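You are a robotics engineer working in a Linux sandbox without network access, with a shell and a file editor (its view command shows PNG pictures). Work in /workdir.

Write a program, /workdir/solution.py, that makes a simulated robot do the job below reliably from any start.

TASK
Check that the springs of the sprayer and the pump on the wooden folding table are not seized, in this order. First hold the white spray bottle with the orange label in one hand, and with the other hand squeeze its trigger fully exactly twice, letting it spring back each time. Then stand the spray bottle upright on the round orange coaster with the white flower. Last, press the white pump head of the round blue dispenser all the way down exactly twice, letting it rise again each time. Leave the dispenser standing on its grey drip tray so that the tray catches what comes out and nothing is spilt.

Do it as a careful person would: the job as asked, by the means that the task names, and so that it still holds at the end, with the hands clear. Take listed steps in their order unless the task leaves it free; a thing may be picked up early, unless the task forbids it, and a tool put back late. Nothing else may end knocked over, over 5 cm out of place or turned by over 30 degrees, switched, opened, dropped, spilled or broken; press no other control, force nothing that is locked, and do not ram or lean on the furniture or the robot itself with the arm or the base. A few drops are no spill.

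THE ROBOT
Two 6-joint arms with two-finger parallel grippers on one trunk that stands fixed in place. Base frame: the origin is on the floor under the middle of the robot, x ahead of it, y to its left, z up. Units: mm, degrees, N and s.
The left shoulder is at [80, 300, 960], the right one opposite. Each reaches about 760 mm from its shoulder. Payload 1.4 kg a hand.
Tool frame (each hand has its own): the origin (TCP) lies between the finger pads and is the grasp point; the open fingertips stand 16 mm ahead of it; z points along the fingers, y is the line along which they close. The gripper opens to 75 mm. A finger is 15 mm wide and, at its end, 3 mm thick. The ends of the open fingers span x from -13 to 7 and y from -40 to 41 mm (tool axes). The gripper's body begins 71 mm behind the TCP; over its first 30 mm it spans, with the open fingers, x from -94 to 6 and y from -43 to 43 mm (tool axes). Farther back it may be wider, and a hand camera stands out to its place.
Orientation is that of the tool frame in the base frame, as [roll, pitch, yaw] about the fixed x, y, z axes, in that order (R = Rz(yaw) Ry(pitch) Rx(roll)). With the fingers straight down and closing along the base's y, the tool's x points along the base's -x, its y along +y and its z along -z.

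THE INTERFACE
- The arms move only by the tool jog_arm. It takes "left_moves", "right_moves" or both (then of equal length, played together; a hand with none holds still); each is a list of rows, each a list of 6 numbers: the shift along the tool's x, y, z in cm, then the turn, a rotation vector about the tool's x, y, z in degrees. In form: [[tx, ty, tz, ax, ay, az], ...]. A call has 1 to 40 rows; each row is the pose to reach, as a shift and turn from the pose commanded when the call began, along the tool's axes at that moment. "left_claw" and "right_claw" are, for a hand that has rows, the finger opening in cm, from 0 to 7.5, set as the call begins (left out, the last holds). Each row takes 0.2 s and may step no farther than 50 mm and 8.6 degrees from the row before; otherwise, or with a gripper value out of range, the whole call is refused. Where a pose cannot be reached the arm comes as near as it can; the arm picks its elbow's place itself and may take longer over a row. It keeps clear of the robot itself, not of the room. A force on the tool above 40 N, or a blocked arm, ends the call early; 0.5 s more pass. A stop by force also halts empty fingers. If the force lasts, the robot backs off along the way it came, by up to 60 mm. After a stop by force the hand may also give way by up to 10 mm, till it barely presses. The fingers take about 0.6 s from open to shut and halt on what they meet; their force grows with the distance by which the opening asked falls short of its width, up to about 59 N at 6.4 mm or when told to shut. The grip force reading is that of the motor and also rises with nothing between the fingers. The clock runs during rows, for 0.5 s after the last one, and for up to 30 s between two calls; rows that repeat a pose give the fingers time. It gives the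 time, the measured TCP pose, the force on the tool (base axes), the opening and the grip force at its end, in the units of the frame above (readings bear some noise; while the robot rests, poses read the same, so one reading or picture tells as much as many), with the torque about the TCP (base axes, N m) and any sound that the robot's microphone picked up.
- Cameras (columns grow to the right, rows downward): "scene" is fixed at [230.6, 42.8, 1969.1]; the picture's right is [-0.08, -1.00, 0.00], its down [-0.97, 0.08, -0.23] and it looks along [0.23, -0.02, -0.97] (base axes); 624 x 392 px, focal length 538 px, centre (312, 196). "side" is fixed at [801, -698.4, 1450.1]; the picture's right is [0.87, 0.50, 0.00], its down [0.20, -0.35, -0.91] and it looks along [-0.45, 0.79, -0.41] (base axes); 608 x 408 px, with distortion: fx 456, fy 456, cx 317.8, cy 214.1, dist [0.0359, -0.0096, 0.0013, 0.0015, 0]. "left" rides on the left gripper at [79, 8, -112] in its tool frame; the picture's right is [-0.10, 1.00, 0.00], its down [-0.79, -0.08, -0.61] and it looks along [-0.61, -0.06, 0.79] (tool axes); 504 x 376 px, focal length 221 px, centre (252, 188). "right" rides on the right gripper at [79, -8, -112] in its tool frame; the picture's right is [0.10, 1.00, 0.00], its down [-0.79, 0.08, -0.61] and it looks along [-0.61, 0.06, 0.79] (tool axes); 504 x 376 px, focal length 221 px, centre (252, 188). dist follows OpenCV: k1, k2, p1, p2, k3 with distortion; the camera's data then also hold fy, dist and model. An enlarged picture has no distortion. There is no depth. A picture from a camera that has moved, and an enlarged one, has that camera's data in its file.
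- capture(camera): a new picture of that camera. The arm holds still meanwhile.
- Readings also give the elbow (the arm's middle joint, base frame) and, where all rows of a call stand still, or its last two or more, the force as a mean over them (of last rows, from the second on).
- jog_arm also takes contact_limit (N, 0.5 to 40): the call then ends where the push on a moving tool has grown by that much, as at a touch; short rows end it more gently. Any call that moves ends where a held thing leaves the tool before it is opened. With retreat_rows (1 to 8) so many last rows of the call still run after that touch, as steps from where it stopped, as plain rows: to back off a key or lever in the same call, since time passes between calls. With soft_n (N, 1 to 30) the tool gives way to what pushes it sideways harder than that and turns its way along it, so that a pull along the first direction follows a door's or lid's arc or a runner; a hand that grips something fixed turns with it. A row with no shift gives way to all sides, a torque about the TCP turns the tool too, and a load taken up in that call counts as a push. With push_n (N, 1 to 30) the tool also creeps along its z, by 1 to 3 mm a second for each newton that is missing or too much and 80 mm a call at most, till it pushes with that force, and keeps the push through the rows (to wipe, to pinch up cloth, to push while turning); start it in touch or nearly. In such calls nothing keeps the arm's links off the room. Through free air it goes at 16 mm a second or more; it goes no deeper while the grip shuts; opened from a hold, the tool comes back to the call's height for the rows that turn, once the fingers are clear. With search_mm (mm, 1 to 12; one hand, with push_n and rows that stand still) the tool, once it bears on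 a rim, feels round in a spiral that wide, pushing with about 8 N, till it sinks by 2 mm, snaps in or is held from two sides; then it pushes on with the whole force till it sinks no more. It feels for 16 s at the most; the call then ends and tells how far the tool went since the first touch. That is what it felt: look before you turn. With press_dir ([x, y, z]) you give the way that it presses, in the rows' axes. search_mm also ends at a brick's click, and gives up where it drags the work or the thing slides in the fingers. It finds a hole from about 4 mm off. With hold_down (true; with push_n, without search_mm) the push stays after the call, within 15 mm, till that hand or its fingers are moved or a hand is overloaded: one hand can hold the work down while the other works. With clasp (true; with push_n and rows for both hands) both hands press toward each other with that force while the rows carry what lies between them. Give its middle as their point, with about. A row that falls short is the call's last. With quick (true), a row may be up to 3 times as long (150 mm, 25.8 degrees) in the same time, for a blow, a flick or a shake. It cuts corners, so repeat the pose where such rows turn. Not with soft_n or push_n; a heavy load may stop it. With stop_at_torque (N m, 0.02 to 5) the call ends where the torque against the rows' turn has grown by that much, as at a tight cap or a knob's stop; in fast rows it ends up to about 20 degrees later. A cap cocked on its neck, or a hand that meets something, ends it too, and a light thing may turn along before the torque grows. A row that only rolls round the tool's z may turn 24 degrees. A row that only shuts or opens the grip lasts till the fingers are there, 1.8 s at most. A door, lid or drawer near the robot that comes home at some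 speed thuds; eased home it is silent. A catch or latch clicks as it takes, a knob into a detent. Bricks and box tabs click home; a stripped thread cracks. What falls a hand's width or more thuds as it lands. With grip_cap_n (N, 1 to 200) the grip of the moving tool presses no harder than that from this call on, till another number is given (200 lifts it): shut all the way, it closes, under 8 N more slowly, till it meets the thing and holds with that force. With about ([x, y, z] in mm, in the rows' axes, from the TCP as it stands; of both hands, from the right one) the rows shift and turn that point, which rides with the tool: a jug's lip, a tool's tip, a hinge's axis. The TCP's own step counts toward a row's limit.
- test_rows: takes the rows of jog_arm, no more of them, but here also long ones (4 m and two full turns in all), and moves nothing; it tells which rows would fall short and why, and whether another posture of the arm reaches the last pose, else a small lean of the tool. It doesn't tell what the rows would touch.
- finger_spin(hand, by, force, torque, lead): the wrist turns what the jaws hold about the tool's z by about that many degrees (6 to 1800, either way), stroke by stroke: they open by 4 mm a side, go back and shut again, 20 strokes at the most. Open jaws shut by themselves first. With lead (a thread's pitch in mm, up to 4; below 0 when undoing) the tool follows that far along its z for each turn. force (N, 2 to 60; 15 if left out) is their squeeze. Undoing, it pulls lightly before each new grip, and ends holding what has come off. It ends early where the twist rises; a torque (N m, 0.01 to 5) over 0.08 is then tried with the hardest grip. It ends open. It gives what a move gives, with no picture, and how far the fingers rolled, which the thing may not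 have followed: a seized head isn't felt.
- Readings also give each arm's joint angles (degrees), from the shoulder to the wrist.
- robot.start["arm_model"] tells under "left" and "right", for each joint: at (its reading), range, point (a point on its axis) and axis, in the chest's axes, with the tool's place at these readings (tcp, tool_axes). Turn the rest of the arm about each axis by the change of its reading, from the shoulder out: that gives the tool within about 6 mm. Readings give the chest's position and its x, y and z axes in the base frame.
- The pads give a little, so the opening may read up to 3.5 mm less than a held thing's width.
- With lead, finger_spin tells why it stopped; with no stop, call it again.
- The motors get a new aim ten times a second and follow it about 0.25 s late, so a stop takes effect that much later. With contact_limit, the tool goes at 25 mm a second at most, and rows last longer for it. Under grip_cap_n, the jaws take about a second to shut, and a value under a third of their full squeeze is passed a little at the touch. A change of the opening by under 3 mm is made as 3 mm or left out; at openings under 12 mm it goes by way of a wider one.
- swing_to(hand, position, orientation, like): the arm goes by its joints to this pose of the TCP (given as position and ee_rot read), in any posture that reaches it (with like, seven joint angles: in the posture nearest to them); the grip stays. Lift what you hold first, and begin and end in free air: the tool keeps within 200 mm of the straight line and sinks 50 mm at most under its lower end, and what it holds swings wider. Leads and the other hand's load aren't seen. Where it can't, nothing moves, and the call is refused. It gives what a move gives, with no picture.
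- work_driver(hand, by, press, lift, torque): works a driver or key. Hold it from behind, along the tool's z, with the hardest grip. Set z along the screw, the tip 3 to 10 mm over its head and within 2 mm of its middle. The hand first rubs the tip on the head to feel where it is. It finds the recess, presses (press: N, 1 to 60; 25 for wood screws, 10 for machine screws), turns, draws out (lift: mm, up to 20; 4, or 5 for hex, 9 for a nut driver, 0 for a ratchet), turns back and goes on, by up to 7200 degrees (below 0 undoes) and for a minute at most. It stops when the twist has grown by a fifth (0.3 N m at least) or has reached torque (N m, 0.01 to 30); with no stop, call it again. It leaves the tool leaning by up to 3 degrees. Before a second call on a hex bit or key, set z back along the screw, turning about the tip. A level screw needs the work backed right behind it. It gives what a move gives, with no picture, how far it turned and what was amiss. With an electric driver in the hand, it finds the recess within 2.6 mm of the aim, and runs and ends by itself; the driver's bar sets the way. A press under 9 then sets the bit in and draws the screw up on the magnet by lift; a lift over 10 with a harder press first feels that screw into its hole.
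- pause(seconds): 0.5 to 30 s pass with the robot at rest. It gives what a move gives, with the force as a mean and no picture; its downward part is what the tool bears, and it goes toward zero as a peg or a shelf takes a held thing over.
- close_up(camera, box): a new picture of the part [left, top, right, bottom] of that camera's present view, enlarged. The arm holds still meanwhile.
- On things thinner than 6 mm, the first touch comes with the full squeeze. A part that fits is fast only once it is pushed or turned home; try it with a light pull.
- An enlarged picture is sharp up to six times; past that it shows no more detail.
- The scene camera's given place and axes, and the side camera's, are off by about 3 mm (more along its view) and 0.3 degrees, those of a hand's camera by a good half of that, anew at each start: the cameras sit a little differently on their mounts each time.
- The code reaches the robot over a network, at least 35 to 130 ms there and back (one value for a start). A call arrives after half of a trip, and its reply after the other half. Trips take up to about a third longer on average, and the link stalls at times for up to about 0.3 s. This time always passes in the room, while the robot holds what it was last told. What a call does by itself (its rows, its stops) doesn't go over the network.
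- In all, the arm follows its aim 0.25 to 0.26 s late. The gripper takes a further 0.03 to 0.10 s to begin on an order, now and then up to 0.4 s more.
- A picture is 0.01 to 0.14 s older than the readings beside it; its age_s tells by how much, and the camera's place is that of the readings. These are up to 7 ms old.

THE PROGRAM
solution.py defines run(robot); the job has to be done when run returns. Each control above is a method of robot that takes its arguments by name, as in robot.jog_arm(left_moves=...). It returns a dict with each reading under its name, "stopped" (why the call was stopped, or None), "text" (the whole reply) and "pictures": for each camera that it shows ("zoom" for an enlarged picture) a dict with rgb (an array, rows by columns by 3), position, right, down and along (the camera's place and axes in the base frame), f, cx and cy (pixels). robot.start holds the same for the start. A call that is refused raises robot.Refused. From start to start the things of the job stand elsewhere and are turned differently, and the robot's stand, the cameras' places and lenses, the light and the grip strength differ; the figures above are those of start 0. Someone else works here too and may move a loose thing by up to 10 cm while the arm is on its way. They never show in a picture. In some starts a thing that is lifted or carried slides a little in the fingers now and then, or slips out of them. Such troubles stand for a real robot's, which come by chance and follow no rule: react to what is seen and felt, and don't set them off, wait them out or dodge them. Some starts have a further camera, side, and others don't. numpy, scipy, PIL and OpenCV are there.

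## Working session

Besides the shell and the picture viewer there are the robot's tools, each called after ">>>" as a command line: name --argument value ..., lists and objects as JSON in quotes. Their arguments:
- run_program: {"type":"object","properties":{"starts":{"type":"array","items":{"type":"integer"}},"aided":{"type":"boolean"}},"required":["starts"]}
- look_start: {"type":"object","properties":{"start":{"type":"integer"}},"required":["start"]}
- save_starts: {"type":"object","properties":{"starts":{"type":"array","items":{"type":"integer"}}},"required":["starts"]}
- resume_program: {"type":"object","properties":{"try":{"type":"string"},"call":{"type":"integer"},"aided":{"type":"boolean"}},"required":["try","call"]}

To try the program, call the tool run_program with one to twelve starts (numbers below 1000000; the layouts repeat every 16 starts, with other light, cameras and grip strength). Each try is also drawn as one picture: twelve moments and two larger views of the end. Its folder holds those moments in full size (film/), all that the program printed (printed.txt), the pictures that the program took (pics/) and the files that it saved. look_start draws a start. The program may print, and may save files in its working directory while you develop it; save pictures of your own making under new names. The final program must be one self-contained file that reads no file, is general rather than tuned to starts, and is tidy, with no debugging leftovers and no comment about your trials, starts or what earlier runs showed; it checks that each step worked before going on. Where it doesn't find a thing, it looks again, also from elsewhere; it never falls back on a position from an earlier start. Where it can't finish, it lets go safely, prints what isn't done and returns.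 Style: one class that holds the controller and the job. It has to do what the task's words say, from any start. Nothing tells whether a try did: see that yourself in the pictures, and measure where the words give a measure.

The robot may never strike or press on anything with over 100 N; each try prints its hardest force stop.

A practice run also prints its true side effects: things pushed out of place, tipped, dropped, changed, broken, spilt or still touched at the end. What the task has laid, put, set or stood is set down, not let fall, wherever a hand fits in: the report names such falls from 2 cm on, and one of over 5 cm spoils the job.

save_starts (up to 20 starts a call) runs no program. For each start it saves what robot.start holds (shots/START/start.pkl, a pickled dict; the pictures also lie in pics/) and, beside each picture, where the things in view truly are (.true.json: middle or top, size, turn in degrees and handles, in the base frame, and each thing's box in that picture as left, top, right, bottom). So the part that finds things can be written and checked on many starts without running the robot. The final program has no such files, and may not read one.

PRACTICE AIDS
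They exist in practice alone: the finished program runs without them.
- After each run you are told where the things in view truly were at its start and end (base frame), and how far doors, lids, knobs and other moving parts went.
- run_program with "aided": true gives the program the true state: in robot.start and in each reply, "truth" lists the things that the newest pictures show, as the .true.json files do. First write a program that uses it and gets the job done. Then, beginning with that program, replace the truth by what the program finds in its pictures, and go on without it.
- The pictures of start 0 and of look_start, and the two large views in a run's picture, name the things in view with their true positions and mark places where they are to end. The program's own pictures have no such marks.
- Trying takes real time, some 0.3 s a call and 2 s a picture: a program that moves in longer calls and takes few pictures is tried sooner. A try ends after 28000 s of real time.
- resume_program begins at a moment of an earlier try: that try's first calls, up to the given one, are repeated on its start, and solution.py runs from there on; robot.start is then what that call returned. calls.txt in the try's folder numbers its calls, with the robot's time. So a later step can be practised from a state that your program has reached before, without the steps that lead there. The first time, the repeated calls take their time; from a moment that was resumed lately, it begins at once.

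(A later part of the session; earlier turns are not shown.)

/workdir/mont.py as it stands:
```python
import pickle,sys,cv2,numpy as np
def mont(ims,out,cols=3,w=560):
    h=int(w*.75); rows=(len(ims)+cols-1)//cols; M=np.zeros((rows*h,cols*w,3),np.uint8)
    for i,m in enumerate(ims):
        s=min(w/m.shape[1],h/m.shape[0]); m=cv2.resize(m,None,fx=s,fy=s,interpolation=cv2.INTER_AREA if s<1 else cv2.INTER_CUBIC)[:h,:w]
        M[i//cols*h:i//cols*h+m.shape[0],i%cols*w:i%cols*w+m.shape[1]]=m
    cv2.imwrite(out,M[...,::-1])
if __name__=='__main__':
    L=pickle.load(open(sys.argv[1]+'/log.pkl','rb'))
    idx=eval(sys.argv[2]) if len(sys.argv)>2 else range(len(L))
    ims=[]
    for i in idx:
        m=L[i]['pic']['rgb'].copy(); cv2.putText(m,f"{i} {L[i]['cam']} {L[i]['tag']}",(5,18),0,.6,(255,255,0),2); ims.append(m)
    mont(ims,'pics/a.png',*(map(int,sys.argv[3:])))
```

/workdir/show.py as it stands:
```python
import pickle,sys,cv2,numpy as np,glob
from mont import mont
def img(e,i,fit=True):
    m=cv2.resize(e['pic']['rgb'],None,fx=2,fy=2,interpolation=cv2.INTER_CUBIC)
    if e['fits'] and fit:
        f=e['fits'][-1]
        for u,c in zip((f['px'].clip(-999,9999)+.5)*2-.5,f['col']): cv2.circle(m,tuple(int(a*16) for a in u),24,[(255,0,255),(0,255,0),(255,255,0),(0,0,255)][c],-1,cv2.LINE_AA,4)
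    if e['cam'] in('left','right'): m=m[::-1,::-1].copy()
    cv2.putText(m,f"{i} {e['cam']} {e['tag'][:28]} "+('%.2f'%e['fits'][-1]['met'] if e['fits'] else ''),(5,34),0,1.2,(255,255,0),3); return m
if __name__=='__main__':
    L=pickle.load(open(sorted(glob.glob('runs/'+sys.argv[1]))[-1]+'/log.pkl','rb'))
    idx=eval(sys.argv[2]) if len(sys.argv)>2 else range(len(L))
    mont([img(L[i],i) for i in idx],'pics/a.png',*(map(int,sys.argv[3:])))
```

>>> run_program --starts '[6005,7014,9016,9017,9018,9019,9020,9021,9022,9023]' --aided true

```text
start 6005: the program ran to its end; ended at 324 s after 294 calls; force stops 0; side effects: none; picture: runs/031_start6005/film.png
truly, at the start (base frame, mm): stain spray middle [537.0, 22.0, 1015.0], turned 6.0 degrees; stain spray trigger middle [500.0, 18.0, 1105.0], turned to -0.0 degrees (shut 0.0, open 20.0); orange felt coaster with transfer middle [457.0, -80.0, 882.0], turned 177.0 degrees; detergent pump middle [559.0, 177.0, 1076.0], slid to -0.0 (shut 0.0, open 18.0); odds and ends tray middle [559.0, 175.0, 895.0], turned 90.0 degrees; detergent dispenser middle [559.0, 200.0, 980.0], turned 0.0 degrees; stain brush middle [659.0, 340.0, 897.0], turned -80.0 degrees; stain kit drawer middle [647.0, 360.0, 750.0], slid to 0.0 (shut 0.0, open 336.0); sponge middle [659.0, 470.0, 896.0]; blue washcloth middle [543.0, -602.0, 883.0], its own corners [[436.0, -505.0, 883.0], [444.0, -703.0, 883.0], [643.0, -695.0, 884.0], [635.0, -498.0, 884.0]], 100% lying open; kitchen scale middle [739.0, -230.0, 889.0], turned -90.0 degrees; spare pacs drawer middle [647.0, -520.0, 750.0], slid to 0.0 (shut 0.0, open 336.0); sock drawer middle [647.0, -80.0, 750.0], slid to -0.0 (shut 0.0, open 336.0); dosing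 cup middle [769.0, 510.0, 910.0], turned -90.0 degrees; brass door key middle [835.0, 345.0, 881.0], turned -70.0 degrees
truly, at the end (base frame, mm): stain spray middle [457.0, -79.0, 1020.0], turned 29.0 degrees; stain spray trigger middle [425.0, -97.0, 1110.0], turned to -0.0 degrees (shut 0.0, open 20.0); orange felt coaster with transfer middle [457.0, -80.0, 882.0], turned 177.0 degrees; detergent pump middle [558.0, 185.0, 1076.0], slid to -0.0 (shut 0.0, open 18.0); detergent dispenser middle [559.0, 208.0, 980.0], turned -1.0 degrees; odds and ends tray middle [559.0, 176.0, 895.0], turned 90.0 degrees; stain brush middle [659.0, 340.0, 897.0], turned -80.0 degrees; blue washcloth middle [543.0, -602.0, 883.0], its own corners [[436.0, -505.0, 883.0], [444.0, -703.0, 883.0], [643.0, -695.0, 884.0], [635.0, -498.0, 884.0]], 100% lying open; sponge middle [659.0, 470.0, 896.0]
truly, parts that move: stain spray trigger turns from 0 (shut) to 20 (open) degrees: -0 at the start, -0 to 20 on the way, -0 at the end; detergent pump slides from 0 (shut) to 18 (open) mm: -0 at the start, -0 to 18 on the way, -0 at the end; stain kit drawer slides from 0 (shut) to 336 (open) mm: 0 at the start, 0 to 0 on the way, 0 at the end; spare pacs drawer slides from 0 (shut) to 336 (open) mm: 0 at the start, 0 to 0 on the way, 0 at the end; sock drawer slides from 0 (shut) to 336 (open) mm: -0 at the start, -0 to -0 on the way, -0 at the end; kitchen scale tare button slides from 0 (shut) to 2 (open) mm: -0 at the start, -0 to -0 on the way, -0 at the end; clothes peg leg turns from 0 (shut) to 22 (open) degrees: -0 at the start, -0 to -0 on the way, -0 at the end; clothes peg leg turns from 0 (shut) to 22 (open) degrees: -0 at the start, -0 to -0 on the way, -0 at the end
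Trying again: the bottle has slid far down in the fingers.
Trying again: the bottle has slid far down in the fingers.
Trying again: the bottle has slid far down in the fingers.
The job is done.

start 7014: the program ran to its end; ended at 250 s after 221 calls; force stops 0; side effects: none; picture: runs/031_start7014/film.png
truly, at the start (base frame, mm): stain spray middle [610.0, -32.0, 1015.0], turned 7.0 degrees; stain spray trigger middle [573.0, -37.0, 1105.0], turned to -0.0 degrees (shut 0.0, open 20.0); orange felt coaster with transfer middle [554.0, -250.0, 882.0], turned 105.0 degrees; detergent pump middle [563.0, 127.0, 1076.0], slid to -0.0 (shut 0.0, open 18.0); detergent dispenser middle [563.0, 150.0, 980.0], turned 0.0 degrees; odds and ends tray middle [563.0, 125.0, 895.0], turned 90.0 degrees; kitchen scale tare button middle [657.0, -335.0, 899.0], slid to -0.0 (shut 0.0, open 2.0); stain brush middle [663.0, 290.0, 897.0], turned -80.0 degrees; stain kit drawer middle [647.0, 310.0, 750.0], slid to 0.0 (shut 0.0, open 336.0); sponge middle [663.0, 420.0, 896.0]; sock drawer middle [647.0, -130.0, 750.0], slid to -0.0 (shut 0.0, open 336.0); kitchen scale middle [743.0, -280.0, 889.0], turned -90.0 degrees; blue washcloth middle [543.0, -652.0, 883.0], its own corners [[436.0, -555.0, 883.0], [444.0, -753.0, 883.0], [643.0, -745.0, 884.0], [635.0, -548.0, 884.0]], 100% lying open; spare pacs drawer middle [647.0, -570.0, 750.0], slid to 0.0 (shut 0.0, open 336.0); dosing cup middle [773.0, 460.0, 910.0], turned -90.0 degrees; brass door key middle [835.0, 295.0, 881.0], turned -70.0 degrees
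truly, at the end (base frame, mm): stain spray middle [557.0, -249.0, 1020.0], turned 6.0 degrees; stain spray trigger middle [520.0, -253.0, 1110.0], turned to -0.0 degrees (shut 0.0, open 20.0); orange felt coaster with transfer middle [554.0, -250.0, 882.0], turned 105.0 degrees; detergent pump middle [563.0, 136.0, 1076.0], slid to -0.0 (shut 0.0, open 18.0); detergent dispenser middle [563.0, 158.0, 980.0], turned -1.0 degrees; kitchen scale tare button middle [657.0, -335.0, 899.0], slid to -0.0 (shut 0.0, open 2.0); odds and ends tray middle [563.0, 126.0, 895.0], turned 90.0 degrees; stain brush middle [663.0, 290.0, 897.0], turned -80.0 degrees; sponge middle [663.0, 420.0, 896.0]; blue washcloth middle [543.0, -652.0, 883.0], its own corners [[436.0, -555.0, 883.0], [444.0, -753.0, 883.0], [643.0, -745.0, 884.0], [635.0, -548.0, 884.0]], 100% lying open
truly, parts that move: stain spray trigger turns from 0 (shut) to 20 (open) degrees: -0 at the start, -0 to 20 on the way, -0 at the end; detergent pump slides from 0 (shut) to 18 (open) mm: -0 at the start, -0 to 18 on the way, -0 at the end; kitchen scale tare button slides from 0 (shut) to 2 (open) mm: -0 at the start, -0 to -0 on the way, -0 at the end; stain kit drawer slides from 0 (shut) to 336 (open) mm: 0 at the start, 0 to 0 on the way, 0 at the end; sock drawer slides from 0 (shut) to 336 (open) mm: -0 at the start, -0 to -0 on the way, -0 at the end; spare pacs drawer slides from 0 (shut) to 336 (open) mm: 0 at the start, 0 to 0 on the way, 0 at the end; clothes peg leg turns from 0 (shut) to 22 (open) degrees: -0 at the start, -0 to -0 on the way, -0 at the end; clothes peg leg turns from 0 (shut) to 22 (open) degrees: -0 at the start, -0 to -0 on the way, -0 at the end
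The job is done.

start 9016: the program ran to its end; ended at 265 s after 241 calls; force stops 0; side effects: none; picture: runs/031_start9016/film.png
truly, at the start (base frame, mm): stain spray middle [638.0, 5.0, 1015.0], turned 135.0 degrees; stain spray trigger middle [663.0, -21.0, 1105.0], turned to -0.0 degrees (shut 0.0, open 20.0); orange felt coaster with transfer middle [585.0, -251.0, 882.0], turned -31.0 degrees; detergent pump middle [720.0, 217.0, 1076.0], slid to -0.0 (shut 0.0, open 18.0); blue washcloth middle [643.0, -502.0, 883.0], its own corners [[536.0, -405.0, 883.0], [544.0, -603.0, 883.0], [743.0, -595.0, 884.0], [735.0, -398.0, 884.0]], 100% lying open; odds and ends tray middle [720.0, 215.0, 895.0], turned 90.0 degrees; detergent dispenser middle [720.0, 240.0, 980.0], turned 0.0 degrees; spare pacs drawer middle [747.0, -420.0, 750.0], slid to 0.0 (shut 0.0, open 336.0); stain kit drawer middle [747.0, 460.0, 750.0], slid to 0.0 (shut 0.0, open 336.0); kitchen scale tare button middle [814.0, -245.0, 899.0], slid to -0.0 (shut 0.0, open 2.0); stain brush middle [820.0, 380.0, 897.0], turned -80.0 degrees
truly, at the end (base frame, mm): stain spray middle [593.0, -251.0, 1020.0], turned -176.0 degrees; stain spray trigger middle [630.0, -248.0, 1110.0], turned to -0.0 degrees (shut 0.0, open 20.0); orange felt coaster with transfer middle [585.0, -251.0, 882.0], turned -31.0 degrees; detergent pump middle [719.0, 228.0, 1076.0], slid to -0.0 (shut 0.0, open 18.0); detergent dispenser middle [720.0, 251.0, 980.0], turned -2.0 degrees; blue washcloth middle [643.0, -502.0, 883.0], its own corners [[536.0, -405.0, 883.0], [544.0, -603.0, 883.0], [743.0, -595.0, 884.0], [735.0, -398.0, 884.0]], 100% lying open
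truly, parts that move: stain spray trigger turns from 0 (shut) to 20 (open) degrees: -0 at the start, -0 to 20 on the way, -0 at the end; detergent pump slides from 0 (shut) to 18 (open) mm: -0 at the start, -0 to 18 on the way, -0 at the end; spare pacs drawer slides from 0 (shut) to 336 (open) mm: 0 at the start, 0 to 0 on the way, 0 at the end; stain kit drawer slides from 0 (shut) to 336 (open) mm: 0 at the start, 0 to 0 on the way, 0 at the end; kitchen scale tare button slides from 0 (shut) to 2 (open) mm: -0 at the start, -0 to -0 on the way, -0 at the end; sock drawer slides from 0 (shut) to 336 (open) mm: -0 at the start, -0 to -0 on the way, -0 at the end
The job is done.

start 9017: the program ran to its end; ended at 205 s after 189 calls; force stops 0; side effects: none; picture: runs/031_start9017/film.png
truly, at the start (base frame, mm): stain spray middle [532.0, -30.0, 1015.0], turned -23.0 degrees; stain spray trigger middle [498.0, -16.0, 1105.0], turned to -0.0 degrees (shut 0.0, open 20.0); orange felt coaster with transfer middle [449.0, -251.0, 882.0], turned -65.0 degrees; detergent pump middle [570.0, 209.0, 1076.0], slid to -0.0 (shut 0.0, open 18.0); odds and ends tray middle [570.0, 207.0, 895.0], turned 90.0 degrees; detergent dispenser middle [570.0, 232.0, 980.0], turned 0.0 degrees; stain kit drawer middle [597.0, 360.0, 750.0], slid to 0.0 (shut 0.0, open 336.0); blue washcloth middle [493.0, -602.0, 883.0], its own corners [[386.0, -505.0, 883.0], [394.0, -703.0, 883.0], [593.0, -695.0, 884.0], [585.0, -498.0, 884.0]], 100% lying open; kitchen scale tare button middle [664.0, -253.0, 899.0], slid to -0.0 (shut 0.0, open 2.0); stain brush middle [670.0, 372.0, 897.0], turned -80.0 degrees; spare pacs drawer middle [597.0, -520.0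, 750.0], slid to 0.0 (shut 0.0, open 336.0); sock drawer middle [597.0, -80.0, 750.0], slid to -0.0 (shut 0.0, open 336.0); sponge middle [670.0, 502.0, 896.0]
truly, at the end (base frame, mm): stain spray middle [452.0, -251.0, 1020.0], turned 8.0 degrees; stain spray trigger middle [415.0, -256.0, 1110.0], turned to -0.0 degrees (shut 0.0, open 20.0); orange felt coaster with transfer middle [449.0, -251.0, 882.0], turned -65.0 degrees; detergent pump middle [569.0, 217.0, 1076.0], slid to -0.0 (shut 0.0, open 18.0); detergent dispenser middle [570.0, 240.0, 980.0], turned -1.0 degrees; odds and ends tray middle [570.0, 208.0, 895.0], turned 90.0 degrees; blue washcloth middle [493.0, -602.0, 883.0], its own corners [[386.0, -505.0, 883.0], [394.0, -703.0, 883.0], [593.0, -695.0, 884.0], [585.0, -498.0, 884.0]], 100% lying open; stain brush middle [670.0, 372.0, 897.0], turned -80.0 degrees; kitchen scale tare button middle [664.0, -253.0, 899.0], slid to -0.0 (shut 0.0, open 2.0); sponge middle [670.0, 502.0, 896.0]
truly, parts that move: stain spray trigger turns from 0 (shut) to 20 (open) degrees: -0 at the start, -0 to 20 on the way, -0 at the end; detergent pump slides from 0 (shut) to 18 (open) mm: -0 at the start, -0 to 18 on the way, -0 at the end; stain kit drawer slides from 0 (shut) to 336 (open) mm: 0 at the start, 0 to 0 on the way, 0 at the end; kitchen scale tare button slides from 0 (shut) to 2 (open) mm: -0 at the start, -0 to -0 on the way, -0 at the end; spare pacs drawer slides from 0 (shut) to 336 (open) mm: 0 at the start, 0 to 0 on the way, 0 at the end; sock drawer slides from 0 (shut) to 336 (open) mm: -0 at the start, -0 to -0 on the way, -0 at the end; clothes peg leg turns from 0 (shut) to 22 (open) degrees: -0 at the start, -0 to -0 on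 the way, -0 at the end; clothes peg leg turns from 0 (shut) to 22 (open) degrees: -0 at the start, -0 to -0 on the way, -0 at the end
The job is done.

start 9018: the program ran to its end; ended at 227 s after 210 calls; force stops 0; side effects: none; picture: runs/031_start9018/film.png
truly, at the start (base frame, mm): stain spray middle [601.0, -11.0, 1015.0], turned 103.0 degrees; stain spray trigger middle [609.0, -47.0, 1105.0], turned to -0.0 degrees (shut 0.0, open 20.0); orange felt coaster with transfer middle [503.0, -258.0, 882.0], turned -23.0 degrees; detergent pump middle [579.0, 177.0, 1076.0], slid to -0.0 (shut 0.0, open 18.0); odds and ends tray middle [579.0, 175.0, 895.0], turned 90.0 degrees; detergent dispenser middle [579.0, 200.0, 980.0], turned 0.0 degrees; kitchen scale tare button middle [673.0, -285.0, 899.0], slid to -0.0 (shut 0.0, open 2.0); stain brush middle [679.0, 340.0, 897.0], turned -80.0 degrees; stain kit drawer middle [647.0, 360.0, 750.0], slid to 0.0 (shut 0.0, open 336.0); sponge middle [679.0, 470.0, 896.0]; blue washcloth middle [543.0, -602.0, 883.0], its own corners [[436.0, -505.0, 883.0], [444.0, -703.0, 883.0], [643.0, -695.0, 884.0], [635.0, -498.0, 884.0]], 100% lying open; sock drawer middle [647.0, -80.0, 750.0], slid to -0.0 (shut 0.0, open 336.0); spare pacs drawer middle [647.0, -520.0, 750.0], slid to 0.0 (shut 0.0, open 336.0); kitchen scale middle [759.0, -230.0, 889.0], turned -90.0 degrees; brass door key middle [835.0, 345.0, 881.0], turned -70.0 degrees; dosing cup middle [789.0, 510.0, 910.0], turned -90.0 degrees
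truly, at the end (base frame, mm): stain spray middle [502.0, -259.0, 1020.0], turned 6.0 degrees; stain spray trigger middle [466.0, -263.0, 1110.0], turned to -0.0 degrees (shut 0.0, open 20.0); orange felt coaster with transfer middle [503.0, -258.0, 882.0], turned -23.0 degrees; detergent pump middle [578.0, 186.0, 1076.0], slid to -0.0 (shut 0.0, open 18.0); detergent dispenser middle [579.0, 208.0, 980.0], turned -3.0 degrees; odds and ends tray middle [579.0, 176.0, 895.0], turned 90.0 degrees; kitchen scale tare button middle [673.0, -285.0, 899.0], slid to -0.0 (shut 0.0, open 2.0); blue washcloth middle [543.0, -602.0, 883.0], its own corners [[436.0, -505.0, 883.0], [444.0, -703.0, 883.0], [643.0, -695.0, 884.0], [635.0, -498.0, 884.0]], 100% lying open; stain brush middle [679.0, 340.0, 897.0], turned -80.0 degrees; sponge middle [679.0, 470.0, 896.0]
truly, parts that move: stain spray trigger turns from 0 (shut) to 20 (open) degrees: -0 at the start, -0 to 20 on the way, -0 at the end; detergent pump slides from 0 (shut) to 18 (open) mm: -0 at the start, -0 to 18 on the way, -0 at the end; kitchen scale tare button slides from 0 (shut) to 2 (open) mm: -0 at the start, -0 to -0 on the way, -0 at the end; stain kit drawer slides from 0 (shut) to 336 (open) mm: 0 at the start, 0 to 0 on the way, 0 at the end; sock drawer slides from 0 (shut) to 336 (open) mm: -0 at the start, -0 to -0 on the way, -0 at the end; spare pacs drawer slides from 0 (shut) to 336 (open) mm: 0 at the start, 0 to 0 on the way, 0 at the end; clothes peg leg turns from 0 (shut) to 22 (open) degrees: -0 at the start, -0 to -0 on the way, -0 at the end; clothes peg leg turns from 0 (shut) to 22 (open) degrees: -0 at the start, -0 to -0 on the way, -0 at the end
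The job is done.

start 9019: the program ran to its end; ended at 277 s after 298 calls; force stops 0; side effects: none; picture: runs/031_start9019/film.png
truly, at the start (base frame, mm): stain spray middle [514.0, -21.0, 1015.0], turned 170.0 degrees; stain spray trigger middle [551.0, -28.0, 1105.0], turned to -0.0 degrees (shut 0.0, open 20.0); orange felt coaster with transfer middle [596.0, -272.0, 882.0], turned -86.0 degrees; detergent pump middle [620.0, 217.0, 1076.0], slid to -0.0 (shut 0.0, open 18.0); odds and ends tray middle [620.0, 215.0, 895.0], turned 90.0 degrees; detergent dispenser middle [620.0, 240.0, 980.0], turned 0.0 degrees; stain kit drawer middle [647.0, 360.0, 750.0], slid to 0.0 (shut 0.0, open 336.0); kitchen scale tare button middle [714.0, -245.0, 899.0], slid to -0.0 (shut 0.0, open 2.0); stain brush middle [720.0, 380.0, 897.0], turned -80.0 degrees; blue washcloth middle [543.0, -602.0, 883.0], its own corners [[436.0, -505.0, 883.0], [444.0, -703.0, 883.0], [643.0, -695.0, 884.0], [635.0, -498.0, 884.0]], 100% lying open; sock drawer middle [647.0, -80.0, 750.0], slid to -0.0 (shut 0.0, open 336.0); spare pacs drawer middle [647.0, -520.0, 750.0], slid to 0.0 (shut 0.0, open 336.0); sponge middle [720.0, 510.0, 896.0]; kitchen scale middle [800.0, -190.0, 889.0], turned -90.0 degrees; brass door key middle [835.0, 345.0, 881.0], turned -70.0 degrees
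truly, at the end (base frame, mm): stain spray middle [593.0, -279.0, 1020.0], turned -177.0 degrees; stain spray trigger middle [630.0, -278.0, 1110.0], turned to -0.0 degrees (shut 0.0, open 20.0); orange felt coaster with transfer middle [596.0, -272.0, 882.0], turned -86.0 degrees; detergent pump middle [619.0, 226.0, 1076.0], slid to -0.0 (shut 0.0, open 18.0); detergent dispenser middle [620.0, 249.0, 980.0], turned -1.0 degrees; odds and ends tray middle [620.0, 216.0, 895.0], turned 90.0 degrees; blue washcloth middle [543.0, -602.0, 883.0], its own corners [[436.0, -505.0, 883.0], [444.0, -703.0, 883.0], [643.0, -695.0, 884.0], [635.0, -498.0, 884.0]], 100% lying open; stain brush middle [720.0, 380.0, 897.0], turned -80.0 degrees
truly, parts that move: stain spray trigger turns from 0 (shut) to 20 (open) degrees: -0 at the start, -0 to 20 on the way, -0 at the end; detergent pump slides from 0 (shut) to 18 (open) mm: -0 at the start, -0 to 18 on the way, -0 at the end; stain kit drawer slides from 0 (shut) to 336 (open) mm: 0 at the start, 0 to 0 on the way, 0 at the end; kitchen scale tare button slides from 0 (shut) to 2 (open) mm: -0 at the start, -0 to -0 on the way, -0 at the end; sock drawer slides from 0 (shut) to 336 (open) mm: -0 at the start, -0 to -0 on the way, -0 at the end; spare pacs drawer slides from 0 (shut) to 336 (open) mm: 0 at the start, 0 to 0 on the way, 0 at the end; clothes peg leg turns from 0 (shut) to 22 (open) degrees: -0 at the start, -0 to -0 on the way, -0 at the end; clothes peg leg turns from 0 (shut) to 22 (open) degrees: -0 at the start, -0 to -0 on the way, -0 at the end
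Trying again: the coaster is not to be seen.
Trying again: the coaster is not to be seen.
Trying again: the coaster is not to be seen.
Trying again: the coaster is not to be seen.
Trying again: the coaster is not to be seen.
Trying again: the coaster is not to be seen.
Trying again: the coaster is not to be seen.
Trying again: the coaster is not to be seen.
The job is done.

start 9020: the program ran to its end; ended at 258 s after 224 calls; force stops 0; side effects: none; picture: runs/031_start9020/film.png
truly, at the start (base frame, mm): stain spray middle [588.0, -157.0, 1015.0], turned 76.0 degrees; stain spray trigger middle [580.0, -193.0, 1105.0], turned to -0.0 degrees (shut 0.0, open 20.0); orange felt coaster with transfer middle [495.0, -294.0, 882.0], turned -70.0 degrees; detergent pump middle [588.0, 127.0, 1076.0], slid to -0.0 (shut 0.0, open 18.0); detergent dispenser middle [588.0, 150.0, 980.0], turned 0.0 degrees; odds and ends tray middle [588.0, 125.0, 895.0], turned 90.0 degrees; kitchen scale tare button middle [682.0, -335.0, 899.0], slid to -0.0 (shut 0.0, open 2.0); stain kit drawer middle [647.0, 310.0, 750.0], slid to 0.0 (shut 0.0, open 336.0); stain brush middle [688.0, 290.0, 897.0], turned -80.0 degrees; sponge middle [688.0, 420.0, 896.0]; sock drawer middle [647.0, -130.0, 750.0], slid to -0.0 (shut 0.0, open 336.0); kitchen scale middle [768.0, -280.0, 889.0], turned -90.0 degrees; blue washcloth middle [543.0, -652.0, 883.0], its own corners [[436.0, -555.0, 883.0], [444.0, -753.0, 883.0], [643.0, -745.0, 884.0], [635.0, -548.0, 884.0]], 100% lying open; spare pacs drawer middle [647.0, -570.0, 750.0], slid to 0.0 (shut 0.0, open 336.0); dosing cup middle [798.0, 460.0, 910.0], turned -90.0 degrees; brass door key middle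 [835.0, 295.0, 881.0], turned -70.0 degrees
truly, at the end (base frame, mm): stain spray middle [495.0, -296.0, 1020.0], turned -1.0 degrees; stain spray trigger middle [458.0, -295.0, 1110.0], turned to -0.0 degrees (shut 0.0, open 20.0); orange felt coaster with transfer middle [495.0, -294.0, 882.0], turned -71.0 degrees; detergent pump middle [587.0, 136.0, 1076.0], slid to -0.0 (shut 0.0, open 18.0); detergent dispenser middle [588.0, 158.0, 980.0], turned -2.0 degrees; odds and ends tray middle [588.0, 126.0, 895.0], turned 90.0 degrees; kitchen scale tare button middle [682.0, -335.0, 899.0], slid to -0.0 (shut 0.0, open 2.0); stain brush middle [688.0, 290.0, 897.0], turned -80.0 degrees; sponge middle [688.0, 420.0, 896.0]; blue washcloth middle [543.0, -652.0, 883.0], its own corners [[436.0, -555.0, 883.0], [444.0, -753.0, 883.0], [643.0, -745.0, 884.0], [635.0, -548.0, 884.0]], 100% lying open
truly, parts that move: stain spray trigger turns from 0 (shut) to 20 (open) degrees: -0 at the start, -0 to 20 on the way, -0 at the end; detergent pump slides from 0 (shut) to 18 (open) mm: -0 at the start, -0 to 18 on the way, -0 at the end; kitchen scale tare button slides from 0 (shut) to 2 (open) mm: -0 at the start, -0 to -0 on the way, -0 at the end; stain kit drawer slides from 0 (shut) to 336 (open) mm: 0 at the start, 0 to 0 on the way, 0 at the end; sock drawer slides from 0 (shut) to 336 (open) mm: -0 at the start, -0 to -0 on the way, -0 at the end; spare pacs drawer slides from 0 (shut) to 336 (open) mm: 0 at the start, 0 to 0 on the way, 0 at the end; clothes peg leg turns from 0 (shut) to 22 (open) degrees: -0 at the start, -0 to -0 on the way, -0 at the end; clothes peg leg turns from 0 (shut) to 22 (open) degrees: -0 at the start, -0 to -0 on the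 way, -0 at the end
The job is done.

start 9021: the program ran to its end; ended at 198 s after 189 calls; force stops 0; side effects: none; picture: runs/031_start9021/film.png
truly, at the start (base frame, mm): stain spray middle [654.0, -33.0, 1015.0], turned 23.0 degrees; stain spray trigger middle [620.0, -47.0, 1105.0], turned to -0.0 degrees (shut 0.0, open 20.0); orange felt coaster with transfer middle [520.0, -262.0, 882.0], turned -52.0 degrees; detergent pump middle [670.0, 149.0, 1076.0], slid to -0.0 (shut 0.0, open 18.0); detergent dispenser middle [670.0, 172.0, 980.0], turned 0.0 degrees; odds and ends tray middle [670.0, 147.0, 895.0], turned 90.0 degrees; stain kit drawer middle [697.0, 360.0, 750.0], slid to 0.0 (shut 0.0, open 336.0); blue washcloth middle [593.0, -602.0, 883.0], its own corners [[486.0, -505.0, 883.0], [494.0, -703.0, 883.0], [693.0, -695.0, 884.0], [685.0, -498.0, 884.0]], 100% lying open; kitchen scale tare button middle [764.0, -313.0, 899.0], slid to -0.0 (shut 0.0, open 2.0); stain brush middle [770.0, 312.0, 897.0], turned -80.0 degrees; spare pacs drawer middle [697.0, -520.0, 750.0], slid to 0.0 (shut 0.0, open 336.0); sponge middle [770.0, 442.0, 896.0]; sock drawer middle [697.0, -80.0, 750.0], slid to -0.0 (shut 0.0, open 336.0)
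truly, at the end (base frame, mm): stain spray middle [520.0, -263.0, 1020.0], turned 4.0 degrees; stain spray trigger middle [483.0, -265.0, 1110.0], turned to -0.0 degrees (shut 0.0, open 20.0); orange felt coaster with transfer middle [520.0, -262.0, 882.0], turned -52.0 degrees; detergent pump middle [669.0, 157.0, 1076.0], slid to -0.0 (shut 0.0, open 18.0); detergent dispenser middle [670.0, 180.0, 980.0], turned -2.0 degrees; blue washcloth middle [593.0, -602.0, 883.0], its own corners [[486.0, -505.0, 883.0], [494.0, -703.0, 883.0], [693.0, -695.0, 884.0], [685.0, -498.0, 884.0]], 100% lying open
truly, parts that move: stain spray trigger turns from 0 (shut) to 20 (open) degrees: -0 at the start, -0 to 20 on the way, -0 at the end; detergent pump slides from 0 (shut) to 18 (open) mm: -0 at the start, -0 to 18 on the way, -0 at the end; stain kit drawer slides from 0 (shut) to 336 (open) mm: 0 at the start, 0 to 0 on the way, 0 at the end; kitchen scale tare button slides from 0 (shut) to 2 (open) mm: -0 at the start, -0 to -0 on the way, -0 at the end; spare pacs drawer slides from 0 (shut) to 336 (open) mm: 0 at the start, 0 to 0 on the way, 0 at the end; sock drawer slides from 0 (shut) to 336 (open) mm: -0 at the start, -0 to -0 on the way, -0 at the end; clothes peg leg turns from 0 (shut) to 22 (open) degrees: -0 at the start, -0 to -0 on the way, -0 at the end; clothes peg leg turns from 0 (shut) to 22 (open) degrees: -0 at the start, -0 to -0 on the way, -0 at the end
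The job is done.

start 9022: the program ran to its end; ended at 249 s after 216 calls; force stops 0; side effects: none; picture: runs/031_start9022/film.png
truly, at the start (base frame, mm): stain spray middle [489.0, -67.0, 1015.0], turned -47.0 degrees; stain spray trigger middle [464.0, -40.0, 1105.0], turned to -0.0 degrees (shut 0.0, open 20.0); orange felt coaster with transfer middle [473.0, -247.0, 882.0], turned -152.0 degrees; detergent pump middle [576.0, 127.0, 1076.0], slid to -0.0 (shut 0.0, open 18.0); detergent dispenser middle [576.0, 150.0, 980.0], turned 0.0 degrees; odds and ends tray middle [576.0, 125.0, 895.0], turned 90.0 degrees; kitchen scale tare button middle [670.0, -335.0, 899.0], slid to -0.0 (shut 0.0, open 2.0); stain brush middle [676.0, 290.0, 897.0], turned -80.0 degrees; stain kit drawer middle [647.0, 310.0, 750.0], slid to 0.0 (shut 0.0, open 336.0); sponge middle [676.0, 420.0, 896.0]; sock drawer middle [647.0, -130.0, 750.0], slid to -0.0 (shut 0.0, open 336.0); kitchen scale middle [756.0, -280.0, 889.0], turned -90.0 degrees; blue washcloth middle [543.0, -652.0, 883.0], its own corners [[436.0, -555.0, 883.0], [444.0, -753.0, 883.0], [643.0, -745.0, 884.0], [635.0, -548.0, 884.0]], 100% lying open; spare pacs drawer middle [647.0, -570.0, 750.0], slid to 0.0 (shut 0.0, open 336.0); dosing cup middle [786.0, 460.0, 910.0], turned -90.0 degrees; brass door key middle [835.0, 295.0, 881.0], turned -70.0 degrees
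truly, at the end (base frame, mm): stain spray middle [475.0, -245.0, 1020.0], turned 9.0 degrees; stain spray trigger middle [439.0, -250.0, 1110.0], turned to -0.0 degrees (shut 0.0, open 20.0); orange felt coaster with transfer middle [473.0, -247.0, 882.0], turned -152.0 degrees; detergent pump middle [575.0, 138.0, 1076.0], slid to -0.0 (shut 0.0, open 18.0); detergent dispenser middle [576.0, 160.0, 980.0], turned -2.0 degrees; odds and ends tray middle [576.0, 126.0, 895.0], turned 90.0 degrees; kitchen scale tare button middle [670.0, -335.0, 899.0], slid to -0.0 (shut 0.0, open 2.0); stain brush middle [676.0, 290.0, 897.0], turned -80.0 degrees; sponge middle [676.0, 420.0, 896.0]; blue washcloth middle [543.0, -652.0, 883.0], its own corners [[436.0, -555.0, 883.0], [444.0, -753.0, 883.0], [643.0, -745.0, 884.0], [635.0, -548.0, 884.0]], 100% lying open
truly, parts that move: stain spray trigger turns from 0 (shut) to 20 (open) degrees: -0 at the start, -0 to 20 on the way, -0 at the end; detergent pump slides from 0 (shut) to 18 (open) mm: -0 at the start, -0 to 18 on the way, -0 at the end; kitchen scale tare button slides from 0 (shut) to 2 (open) mm: -0 at the start, -0 to -0 on the way, -0 at the end; stain kit drawer slides from 0 (shut) to 336 (open) mm: 0 at the start, 0 to 0 on the way, 0 at the end; sock drawer slides from 0 (shut) to 336 (open) mm: -0 at the start, -0 to -0 on the way, -0 at the end; spare pacs drawer slides from 0 (shut) to 336 (open) mm: 0 at the start, 0 to 0 on the way, 0 at the end
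The job is done.

start 9023: the program ran to its end; ended at 200 s after 189 calls; force stops 0; side effects: none; picture: runs/031_start9023/film.png
truly, at the start (base frame, mm): stain spray middle [597.0, -86.0, 1015.0], turned -133.0 degrees; stain spray trigger middle [622.0, -59.0, 1105.0], turned to -0.0 degrees (shut 0.0, open 20.0); orange felt coaster with transfer middle [559.0, -247.0, 882.0], turned 45.0 degrees; detergent pump middle [590.0, 127.0, 1076.0], slid to -0.0 (shut 0.0, open 18.0); detergent dispenser middle [590.0, 150.0, 980.0], turned 0.0 degrees; odds and ends tray middle [590.0, 125.0, 895.0], turned 90.0 degrees; stain kit drawer middle [647.0, 310.0, 750.0], slid to 0.0 (shut 0.0, open 336.0); kitchen scale tare button middle [684.0, -335.0, 899.0], slid to -0.0 (shut 0.0, open 2.0); stain brush middle [690.0, 290.0, 897.0], turned -80.0 degrees; sponge middle [690.0, 420.0, 896.0]; sock drawer middle [647.0, -130.0, 750.0], slid to -0.0 (shut 0.0, open 336.0); kitchen scale middle [770.0, -280.0, 889.0], turned -90.0 degrees; blue washcloth middle [543.0, -652.0, 883.0], its own corners [[436.0, -555.0, 883.0], [444.0, -753.0, 883.0], [643.0, -745.0, 884.0], [635.0, -548.0, 884.0]], 100% lying open; spare pacs drawer middle [647.0, -570.0, 750.0], slid to 0.0 (shut 0.0, open 336.0); dosing cup middle [800.0, 460.0, 910.0], turned -90.0 degrees; brass door key middle [835.0, 295.0, 881.0], turned -70.0 degrees
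truly, at the end (base frame, mm): stain spray middle [565.0, -244.0, 1020.0], turned -173.0 degrees; stain spray trigger middle [602.0, -240.0, 1110.0], turned to -0.0 degrees (shut 0.0, open 20.0); orange felt coaster with transfer middle [559.0, -247.0, 882.0], turned 45.0 degrees; detergent pump middle [589.0, 139.0, 1076.0], slid to -0.0 (shut 0.0, open 18.0); detergent dispenser middle [590.0, 162.0, 980.0], turned -2.0 degrees; odds and ends tray middle [590.0, 126.0, 895.0], turned 90.0 degrees; stain brush middle [690.0, 290.0, 897.0], turned -80.0 degrees; sponge middle [690.0, 420.0, 896.0]; blue washcloth middle [543.0, -652.0, 883.0], its own corners [[436.0, -555.0, 883.0], [444.0, -753.0, 883.0], [643.0, -745.0, 884.0], [635.0, -548.0, 884.0]], 100% lying open
truly, parts that move: stain spray trigger turns from 0 (shut) to 20 (open) degrees: -0 at the start, -0 to 20 on the way, -0 at the end; detergent pump slides from 0 (shut) to 18 (open) mm: -0 at the start, -0 to 18 on the way, -0 at the end; stain kit drawer slides from 0 (shut) to 336 (open) mm: 0 at the start, 0 to 0 on the way, 0 at the end; kitchen scale tare button slides from 0 (shut) to 2 (open) mm: -0 at the start, -0 to -0 on the way, -0 at the end; sock drawer slides from 0 (shut) to 336 (open) mm: -0 at the start, -0 to -0 on the way, -0 at the end; spare pacs drawer slides from 0 (shut) to 336 (open) mm: 0 at the start, 0 to 0 on the way, 0 at the end; clothes peg leg turns from 0 (shut) to 22 (open) degrees: -0 at the start, -0 to -0 on the way, -0 at the end
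The job is done.
```

```bash
cd /workdir; python sm.py 031 | cut -c1-260; grep -n 'measure met' runs/031_start9019/dev.txt | sed -n 8,30p | cut -c1-110
```

```text
031_start6005 t 323.1 trig 20.0 -0.0 20.0 -0.0 w 52.5 53.1 | pull 1.1 0.3 -0.1 1.2 | pump 18.0 -0.0 18.0 -0.0 dep 18.2 18.1 | off 0 1 tilt 0
      !!! Trying again: the bottle has slid far down in the fingers.
      !!! Trying again: the bottle has slid far down in the fingers.
      !!! Trying again: the bottle has slid far down in the fingers.
      low: 
      in: [[-1, 1, -1], [12, -1, -37], [-3, -3, -1]] nudge [(6.25, [-7.71, -0.19])] maxdrift 0.31 disp 559.0, 208.0, 980.0, -1.0, 0 tray 559.0, 175.0
031_start7014 t 248.8 trig 20.0 -0.0 20.0 -0.0 w 49.6 51.3 | pull 0.7 0.5 0.0 -0.2 -0.9 -0.4 | pump 18.0 -0.0 18.0 -0.0 dep 17.8 17.8 | off 2 1 tilt 2
      low: look_in#9=0.59 measure#33=0 sight#34=0.05
      in: [[5, -1, -34], [10, -5, -35], [7, -4, -38], [0, -2, -2], [4, -1, -3]] nudge [(5.25, [-8.26, 0.08])] maxdrift 0.08 disp 563.0, 158.0, 980.0, -1.0, 0 tray 563.0, 125.0
031_start9016 t 264.1 trig 20.0 -0.0 20.0 -0.0 w 52.6 53.0 | pull -1.0 -0.8 -1.1 | pump 18.0 -0.0 18.0 -0.0 dep 18.5 18.8 | off 8 1 tilt 1
      low: 
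      in: [[2, 0, -1], [0, 1, 0]] nudge [(6.25, [-10.54, -0.11])] maxdrift 0.25 disp 720.0, 251.0, 980.0, -2.0, 0 tray 720.0, 215.0
031_start9017 t 203.5 trig 20.0 -0.0 20.0 -0.0 w 52.0 51.6 | pull -1.2 -1.5 -1.9 | pump 18.0 -0.0 18.0 -0.0 dep 16.5 16.6 | off 3 0 tilt 0
      low: 
      in: [[2, 1, -3], [4, -2, -4]] nudge [(6.25, [-7.98, -0.24])] maxdrift 0.24 disp 570.0, 240.0, 980.0, -1.0, 0 tray 570.0, 207.0
031_start9018 t 226.4 trig 20.0 -0.0 20.0 -0.0 w 52.6 52.8 | pull -1.8 -1.9 -1.3 | pump 18.0 -0.0 18.0 -0.0 dep 19.8 19.4 | off -1 -1 tilt 0
      low: measure#28=0.35
      in: [[7, 0, -3], [2, -2, -2]] nudge [(6.25, [-8.32, -0.15])] maxdrift 0.24 disp 579.0, 208.0, 980.0, -3.0, 0 tray 579.0, 175.0
031_start9019 t 276.1 trig 20.0 -0.0 20.0 -0.0 w 53.2 53.5 | pull -0.4 -0.6 -0.9 | pump 18.0 -0.0 18.0 -0.0 dep 20.0 19.7 | off -3 -7 tilt 0
      !!! Trying again: the coaster is not to be seen.
      !!! Trying again: the coaster is not to be seen.
      !!! Trying again: the coaster is not to be seen.
      !!! Trying again: the coaster is not to be seen.
      !!! Trying again: the coaster is not to be seen.
      !!! Trying again: the coaster is not to be seen.
      !!! Trying again: the coaster is not to be seen.
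      !!! Trying again: the coaster is not to be seen.
      low: measure#7=0 measure#9=0.58 measure#16=0 measure#18=0.58 measure#25=0 measure#27=0.5 measure#34=0 measure#36=0.5 measure#43=0 measure#45=0.54 measure#52=0 measure#54=0.53 measure#61=0 measure#62=0 measure#64=0.56 measure#71=0 measure#73=0.56 measure#
      in: [[1, -1, 0], [0, 2, 0]] nudge [(6.75, [-8.94, -0.23])] maxdrift 0.28 disp 620.0, 249.0, 980.0, -1.0, 0 tray 620.0, 215.0
031_start9020 t 257.0 trig 20.0 -0.0 20.0 -0.0 w 52.9 53.3 | pull 0.2 -0.9 0.8 1.2 | pump 18.0 -0.0 18.0 -0.0 dep 17.9 18.1 | off 0 -2 tilt 0
      low: measure#31=0.25
      in: [[8, -1, -1], [4, -3, -1], [-2, -2, -1]] nudge [(6.0, [-8.05, -0.25])] maxdrift 0.25 disp 588.0, 156.0, 980.0, -1.0, 0 tray 588.0, 125.0
031_start9021 t 197.2 trig 20.0 -0.0 20.0 -0.0 w 52.4 52.1 | pull -0.2 -0.8 -0.9 | pump 18.0 -0.0 18.0 -0.0 dep 18.5 18.6 | off 0 -1 tilt 0
      low: measure#22=0.31
      in: [[-1, 1, -2], [2, -1, 0]] nudge [(6.25, [-7.37, -0.41])] maxdrift 0.41 disp 670.0, 178.0, 980.0, -1.0, 0 tray 670.0, 147.0
031_start9022 t 247.8 trig 20.0 -0.0 20.0 -0.0 w 52.4 52.4 | pull -1.4 -0.3 -1.5 | pump 18.0 -0.0 18.0 -0.0 dep 17.8 17.7 | off 2 2 tilt 0
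      low: measure#31=0 measure#33=0 measure#36=0
      in: [[3, 1, -1], [3, -1, -3]] nudge [(5.75, [-10.0, -0.04])] maxdrift 0.24 disp 576.0, 160.0, 980.0, -2.0, 0 tray 576.0, 125.0
031_start9023 t 199.0 trig 20.0 -0.0 20.0 -0.0 w 52.8 52.8 | pull -0.6 -0.7 -0.5 | pump 18.0 -0.0 18.0 -0.0 dep 18.9 18.1 | off 8 4 tilt 0
      low: 
      in: [[-1, 0, 0], [-3, -3, 0]] nudge [(7.0, [-11.7, -0.04])] maxdrift 0.25 disp 590.0, 162.0, 980.0, -2.0, 0 tray 590.0, 125.0
31:      fit#25 measure met 0.00 d [0.0, 0.0, 0.0] [0.0, 0.0, 0.0] |x| 0.0
32:      fit#27 measure met 0.50 d [-4.3, -0.1, 0.0] [0.0, 0.0, 0.0] |x| 0.4
37:      fit#28 measure met 0.91 d [0.0, -0.0, 0.0] [0.0, 0.0, 0.0] |x| 0.0
40:      fit#34 measure met 0.00 d [0.0, 0.0, 0.0] [0.0, 0.0, 0.0] |x| 0.0
41:      fit#36 measure met 0.50 d [-2.9, 5.8, 0.0] [0.0, 0.0, 0.0] |x| 0.5
46:      fit#37 measure met 0.90 d [-0.0, 0.0, 0.0] [0.0, 0.0, 0.0] |x| 0.0
49:      fit#43 measure met 0.00 d [0.0, 0.0, 0.0] [0.0, 0.0, 0.0] |x| 0.0
50:      fit#45 measure met 0.54 d [-4.3, 6.3, 0.0] [0.0, 0.0, 0.0] |x| 0.6
55:      fit#46 measure met 0.90 d [-0.0, 0.0, 0.0] [0.0, 0.0, -0.0] |x| 0.0
58:      fit#52 measure met 0.00 d [0.0, 0.0, 0.0] [0.0, 0.0, 0.0] |x| 0.0
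59:      fit#54 measure met 0.53 d [-3.6, 6.6, 0.0] [0.0, 0.0, 0.0] |x| 0.6
64:      fit#55 measure met 0.91 d [0.0, -0.0, 0.0] [0.0, 0.0, 0.0] |x| 0.0
67:      fit#61 measure met 0.00 d [0.0, 0.0, 0.0] [0.0, 0.0, 0.0] |x| 0.0
68:      fit#62 measure met 0.00 d [0.0, 0.0, 0.0] [0.0, 0.0, 0.0] |x| 0.0
69:      fit#64 measure met 0.56 d [-4.3, -0.7, 0.0] [0.0, 0.0, 0.0] |x| 0.4
74:      fit#65 measure met 0.91 d [0.0, -0.0, 0.0] [0.0, 0.0, 0.0] |x| 0.0
77:      fit#71 measure met 0.00 d [0.0, 0.0, 0.0] [0.0, 0.0, 0.0] |x| 0.0
78:      fit#73 measure met 0.56 d [-4.6, -0.5, 0.0] [0.0, 0.0, 0.0] |x| 0.4
83:      fit#74 measure met 0.90 d [0.0, 0.0, 0.0] [0.0, 0.0, 0.0] |x| 0.0
84:      fit#77 measure met 0.83 d [-8.8, 1.8, 0.0] [0.0, 0.0, 0.0] |x| 0.7
85:      fit#79 measure met 0.76 d [3.5, 1.7, 0.0] [0.0, 0.0, -0.1] |x| 0.5
88:      fit#80 measure met 0.91 d [0.0, 0.0, 0.0] [0.0, 0.0, -0.0] |x| 0.0
182:      fit#96 measure met 0.00 d [0.0, 0.0, 0.0] [0.0, 0.0, 0.0] |x| 0.0
```

```bash
cd /workdir && sed -n 9,30p runs/031_start9019/dev.txt | cut -c1-120; python show.py 031_start9019 '[2,3,5,7,8,9]' 3 650
```

```text
=== CLEAR
      fit#1 measure met 0.92 d [1.5, -2.6, 0.0] [0.0, 0.0, 4.5] |x| 0.7
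  9  11.7 L travel<find [339.3, 438.0, 1090.6] h-26 t49.6 b-0.3 F [-2, -6, -6] w 74.9 0.0  
 10  13.6 R travel<find [339.4, -437.9, 1089.2] h26 t49.7 b-0.3 F [-2, 6, -6] w 74.9 0.1  
      fit#7 measure met 0.00 d [0.0, 0.0, 0.0] [0.0, 0.0, 0.0] |x| 0.0
      fit#9 measure met 0.58 d [2.6, 5.3, 0.0] [0.0, 0.0, 0.0] |x| 0.5
 17  16.1 L travel<find [339.4, 339.7, 1120.7] h0 t20.3 b0.4 F [2, 3, 4] w 74.9 0.0  
 18  17.9 R travel<find [339.6, -339.5, 1120.5] h0 t20.3 b0.3 F [1, -2, 2] w 74.9 0.0  
!!! Trying again: the coaster is not to be seen.
=== CLEAR
      fit#10 measure met 0.91 d [0.0, -0.0, 0.0] [0.0, 0.0, 0.0] |x| 0.0
 22  20.5 L travel<find [340.7, 437.9, 1092.7] h-26 t49.4 b-0.6 F [-3, -6, -6] w 74.9 0.0  
 23  22.3 R travel<find [340.3, -439.9, 1092.1] h25 t49.1 b-1.1 F [-2, 5, -6] w 74.9 0.1  
      fit#16 measure met 0.00 d [0.0, 0.0, 0.0] [0.0, 0.0, 0.0] |x| 0.0
      fit#18 measure met 0.58 d [-4.5, 6.5, 0.0] [0.0, 0.0, 0.0] |x| 0.7
 30  24.9 L travel<find [339.0, 339.8, 1118.6] h-0 t20.4 b0.3 F [-1, 1, 4] w 74.9 0.0  
 31  26.7 R travel<find [338.1, -340.3, 1116.3] h0 t20.6 b0.4 F [1, -3, 4] w 74.9 0.1  
!!! Trying again: the coaster is not to be seen.
=== CLEAR
      fit#19 measure met 0.90 d [-0.0, 0.0, 0.0] [0.0, 0.0, -0.0] |x| 0.0
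 35  29.2 L travel<find [341.3, 438.8, 1092.0] h-25 t49.5 b-0.6 F [-3, -4, -6] w 74.9 0.0  
 36  31.2 R travel<find [340.7, -439.0, 1093.1] h25 t48.9 b-1.6 F [-4, 6, -5] w 74.9 0.0  
```

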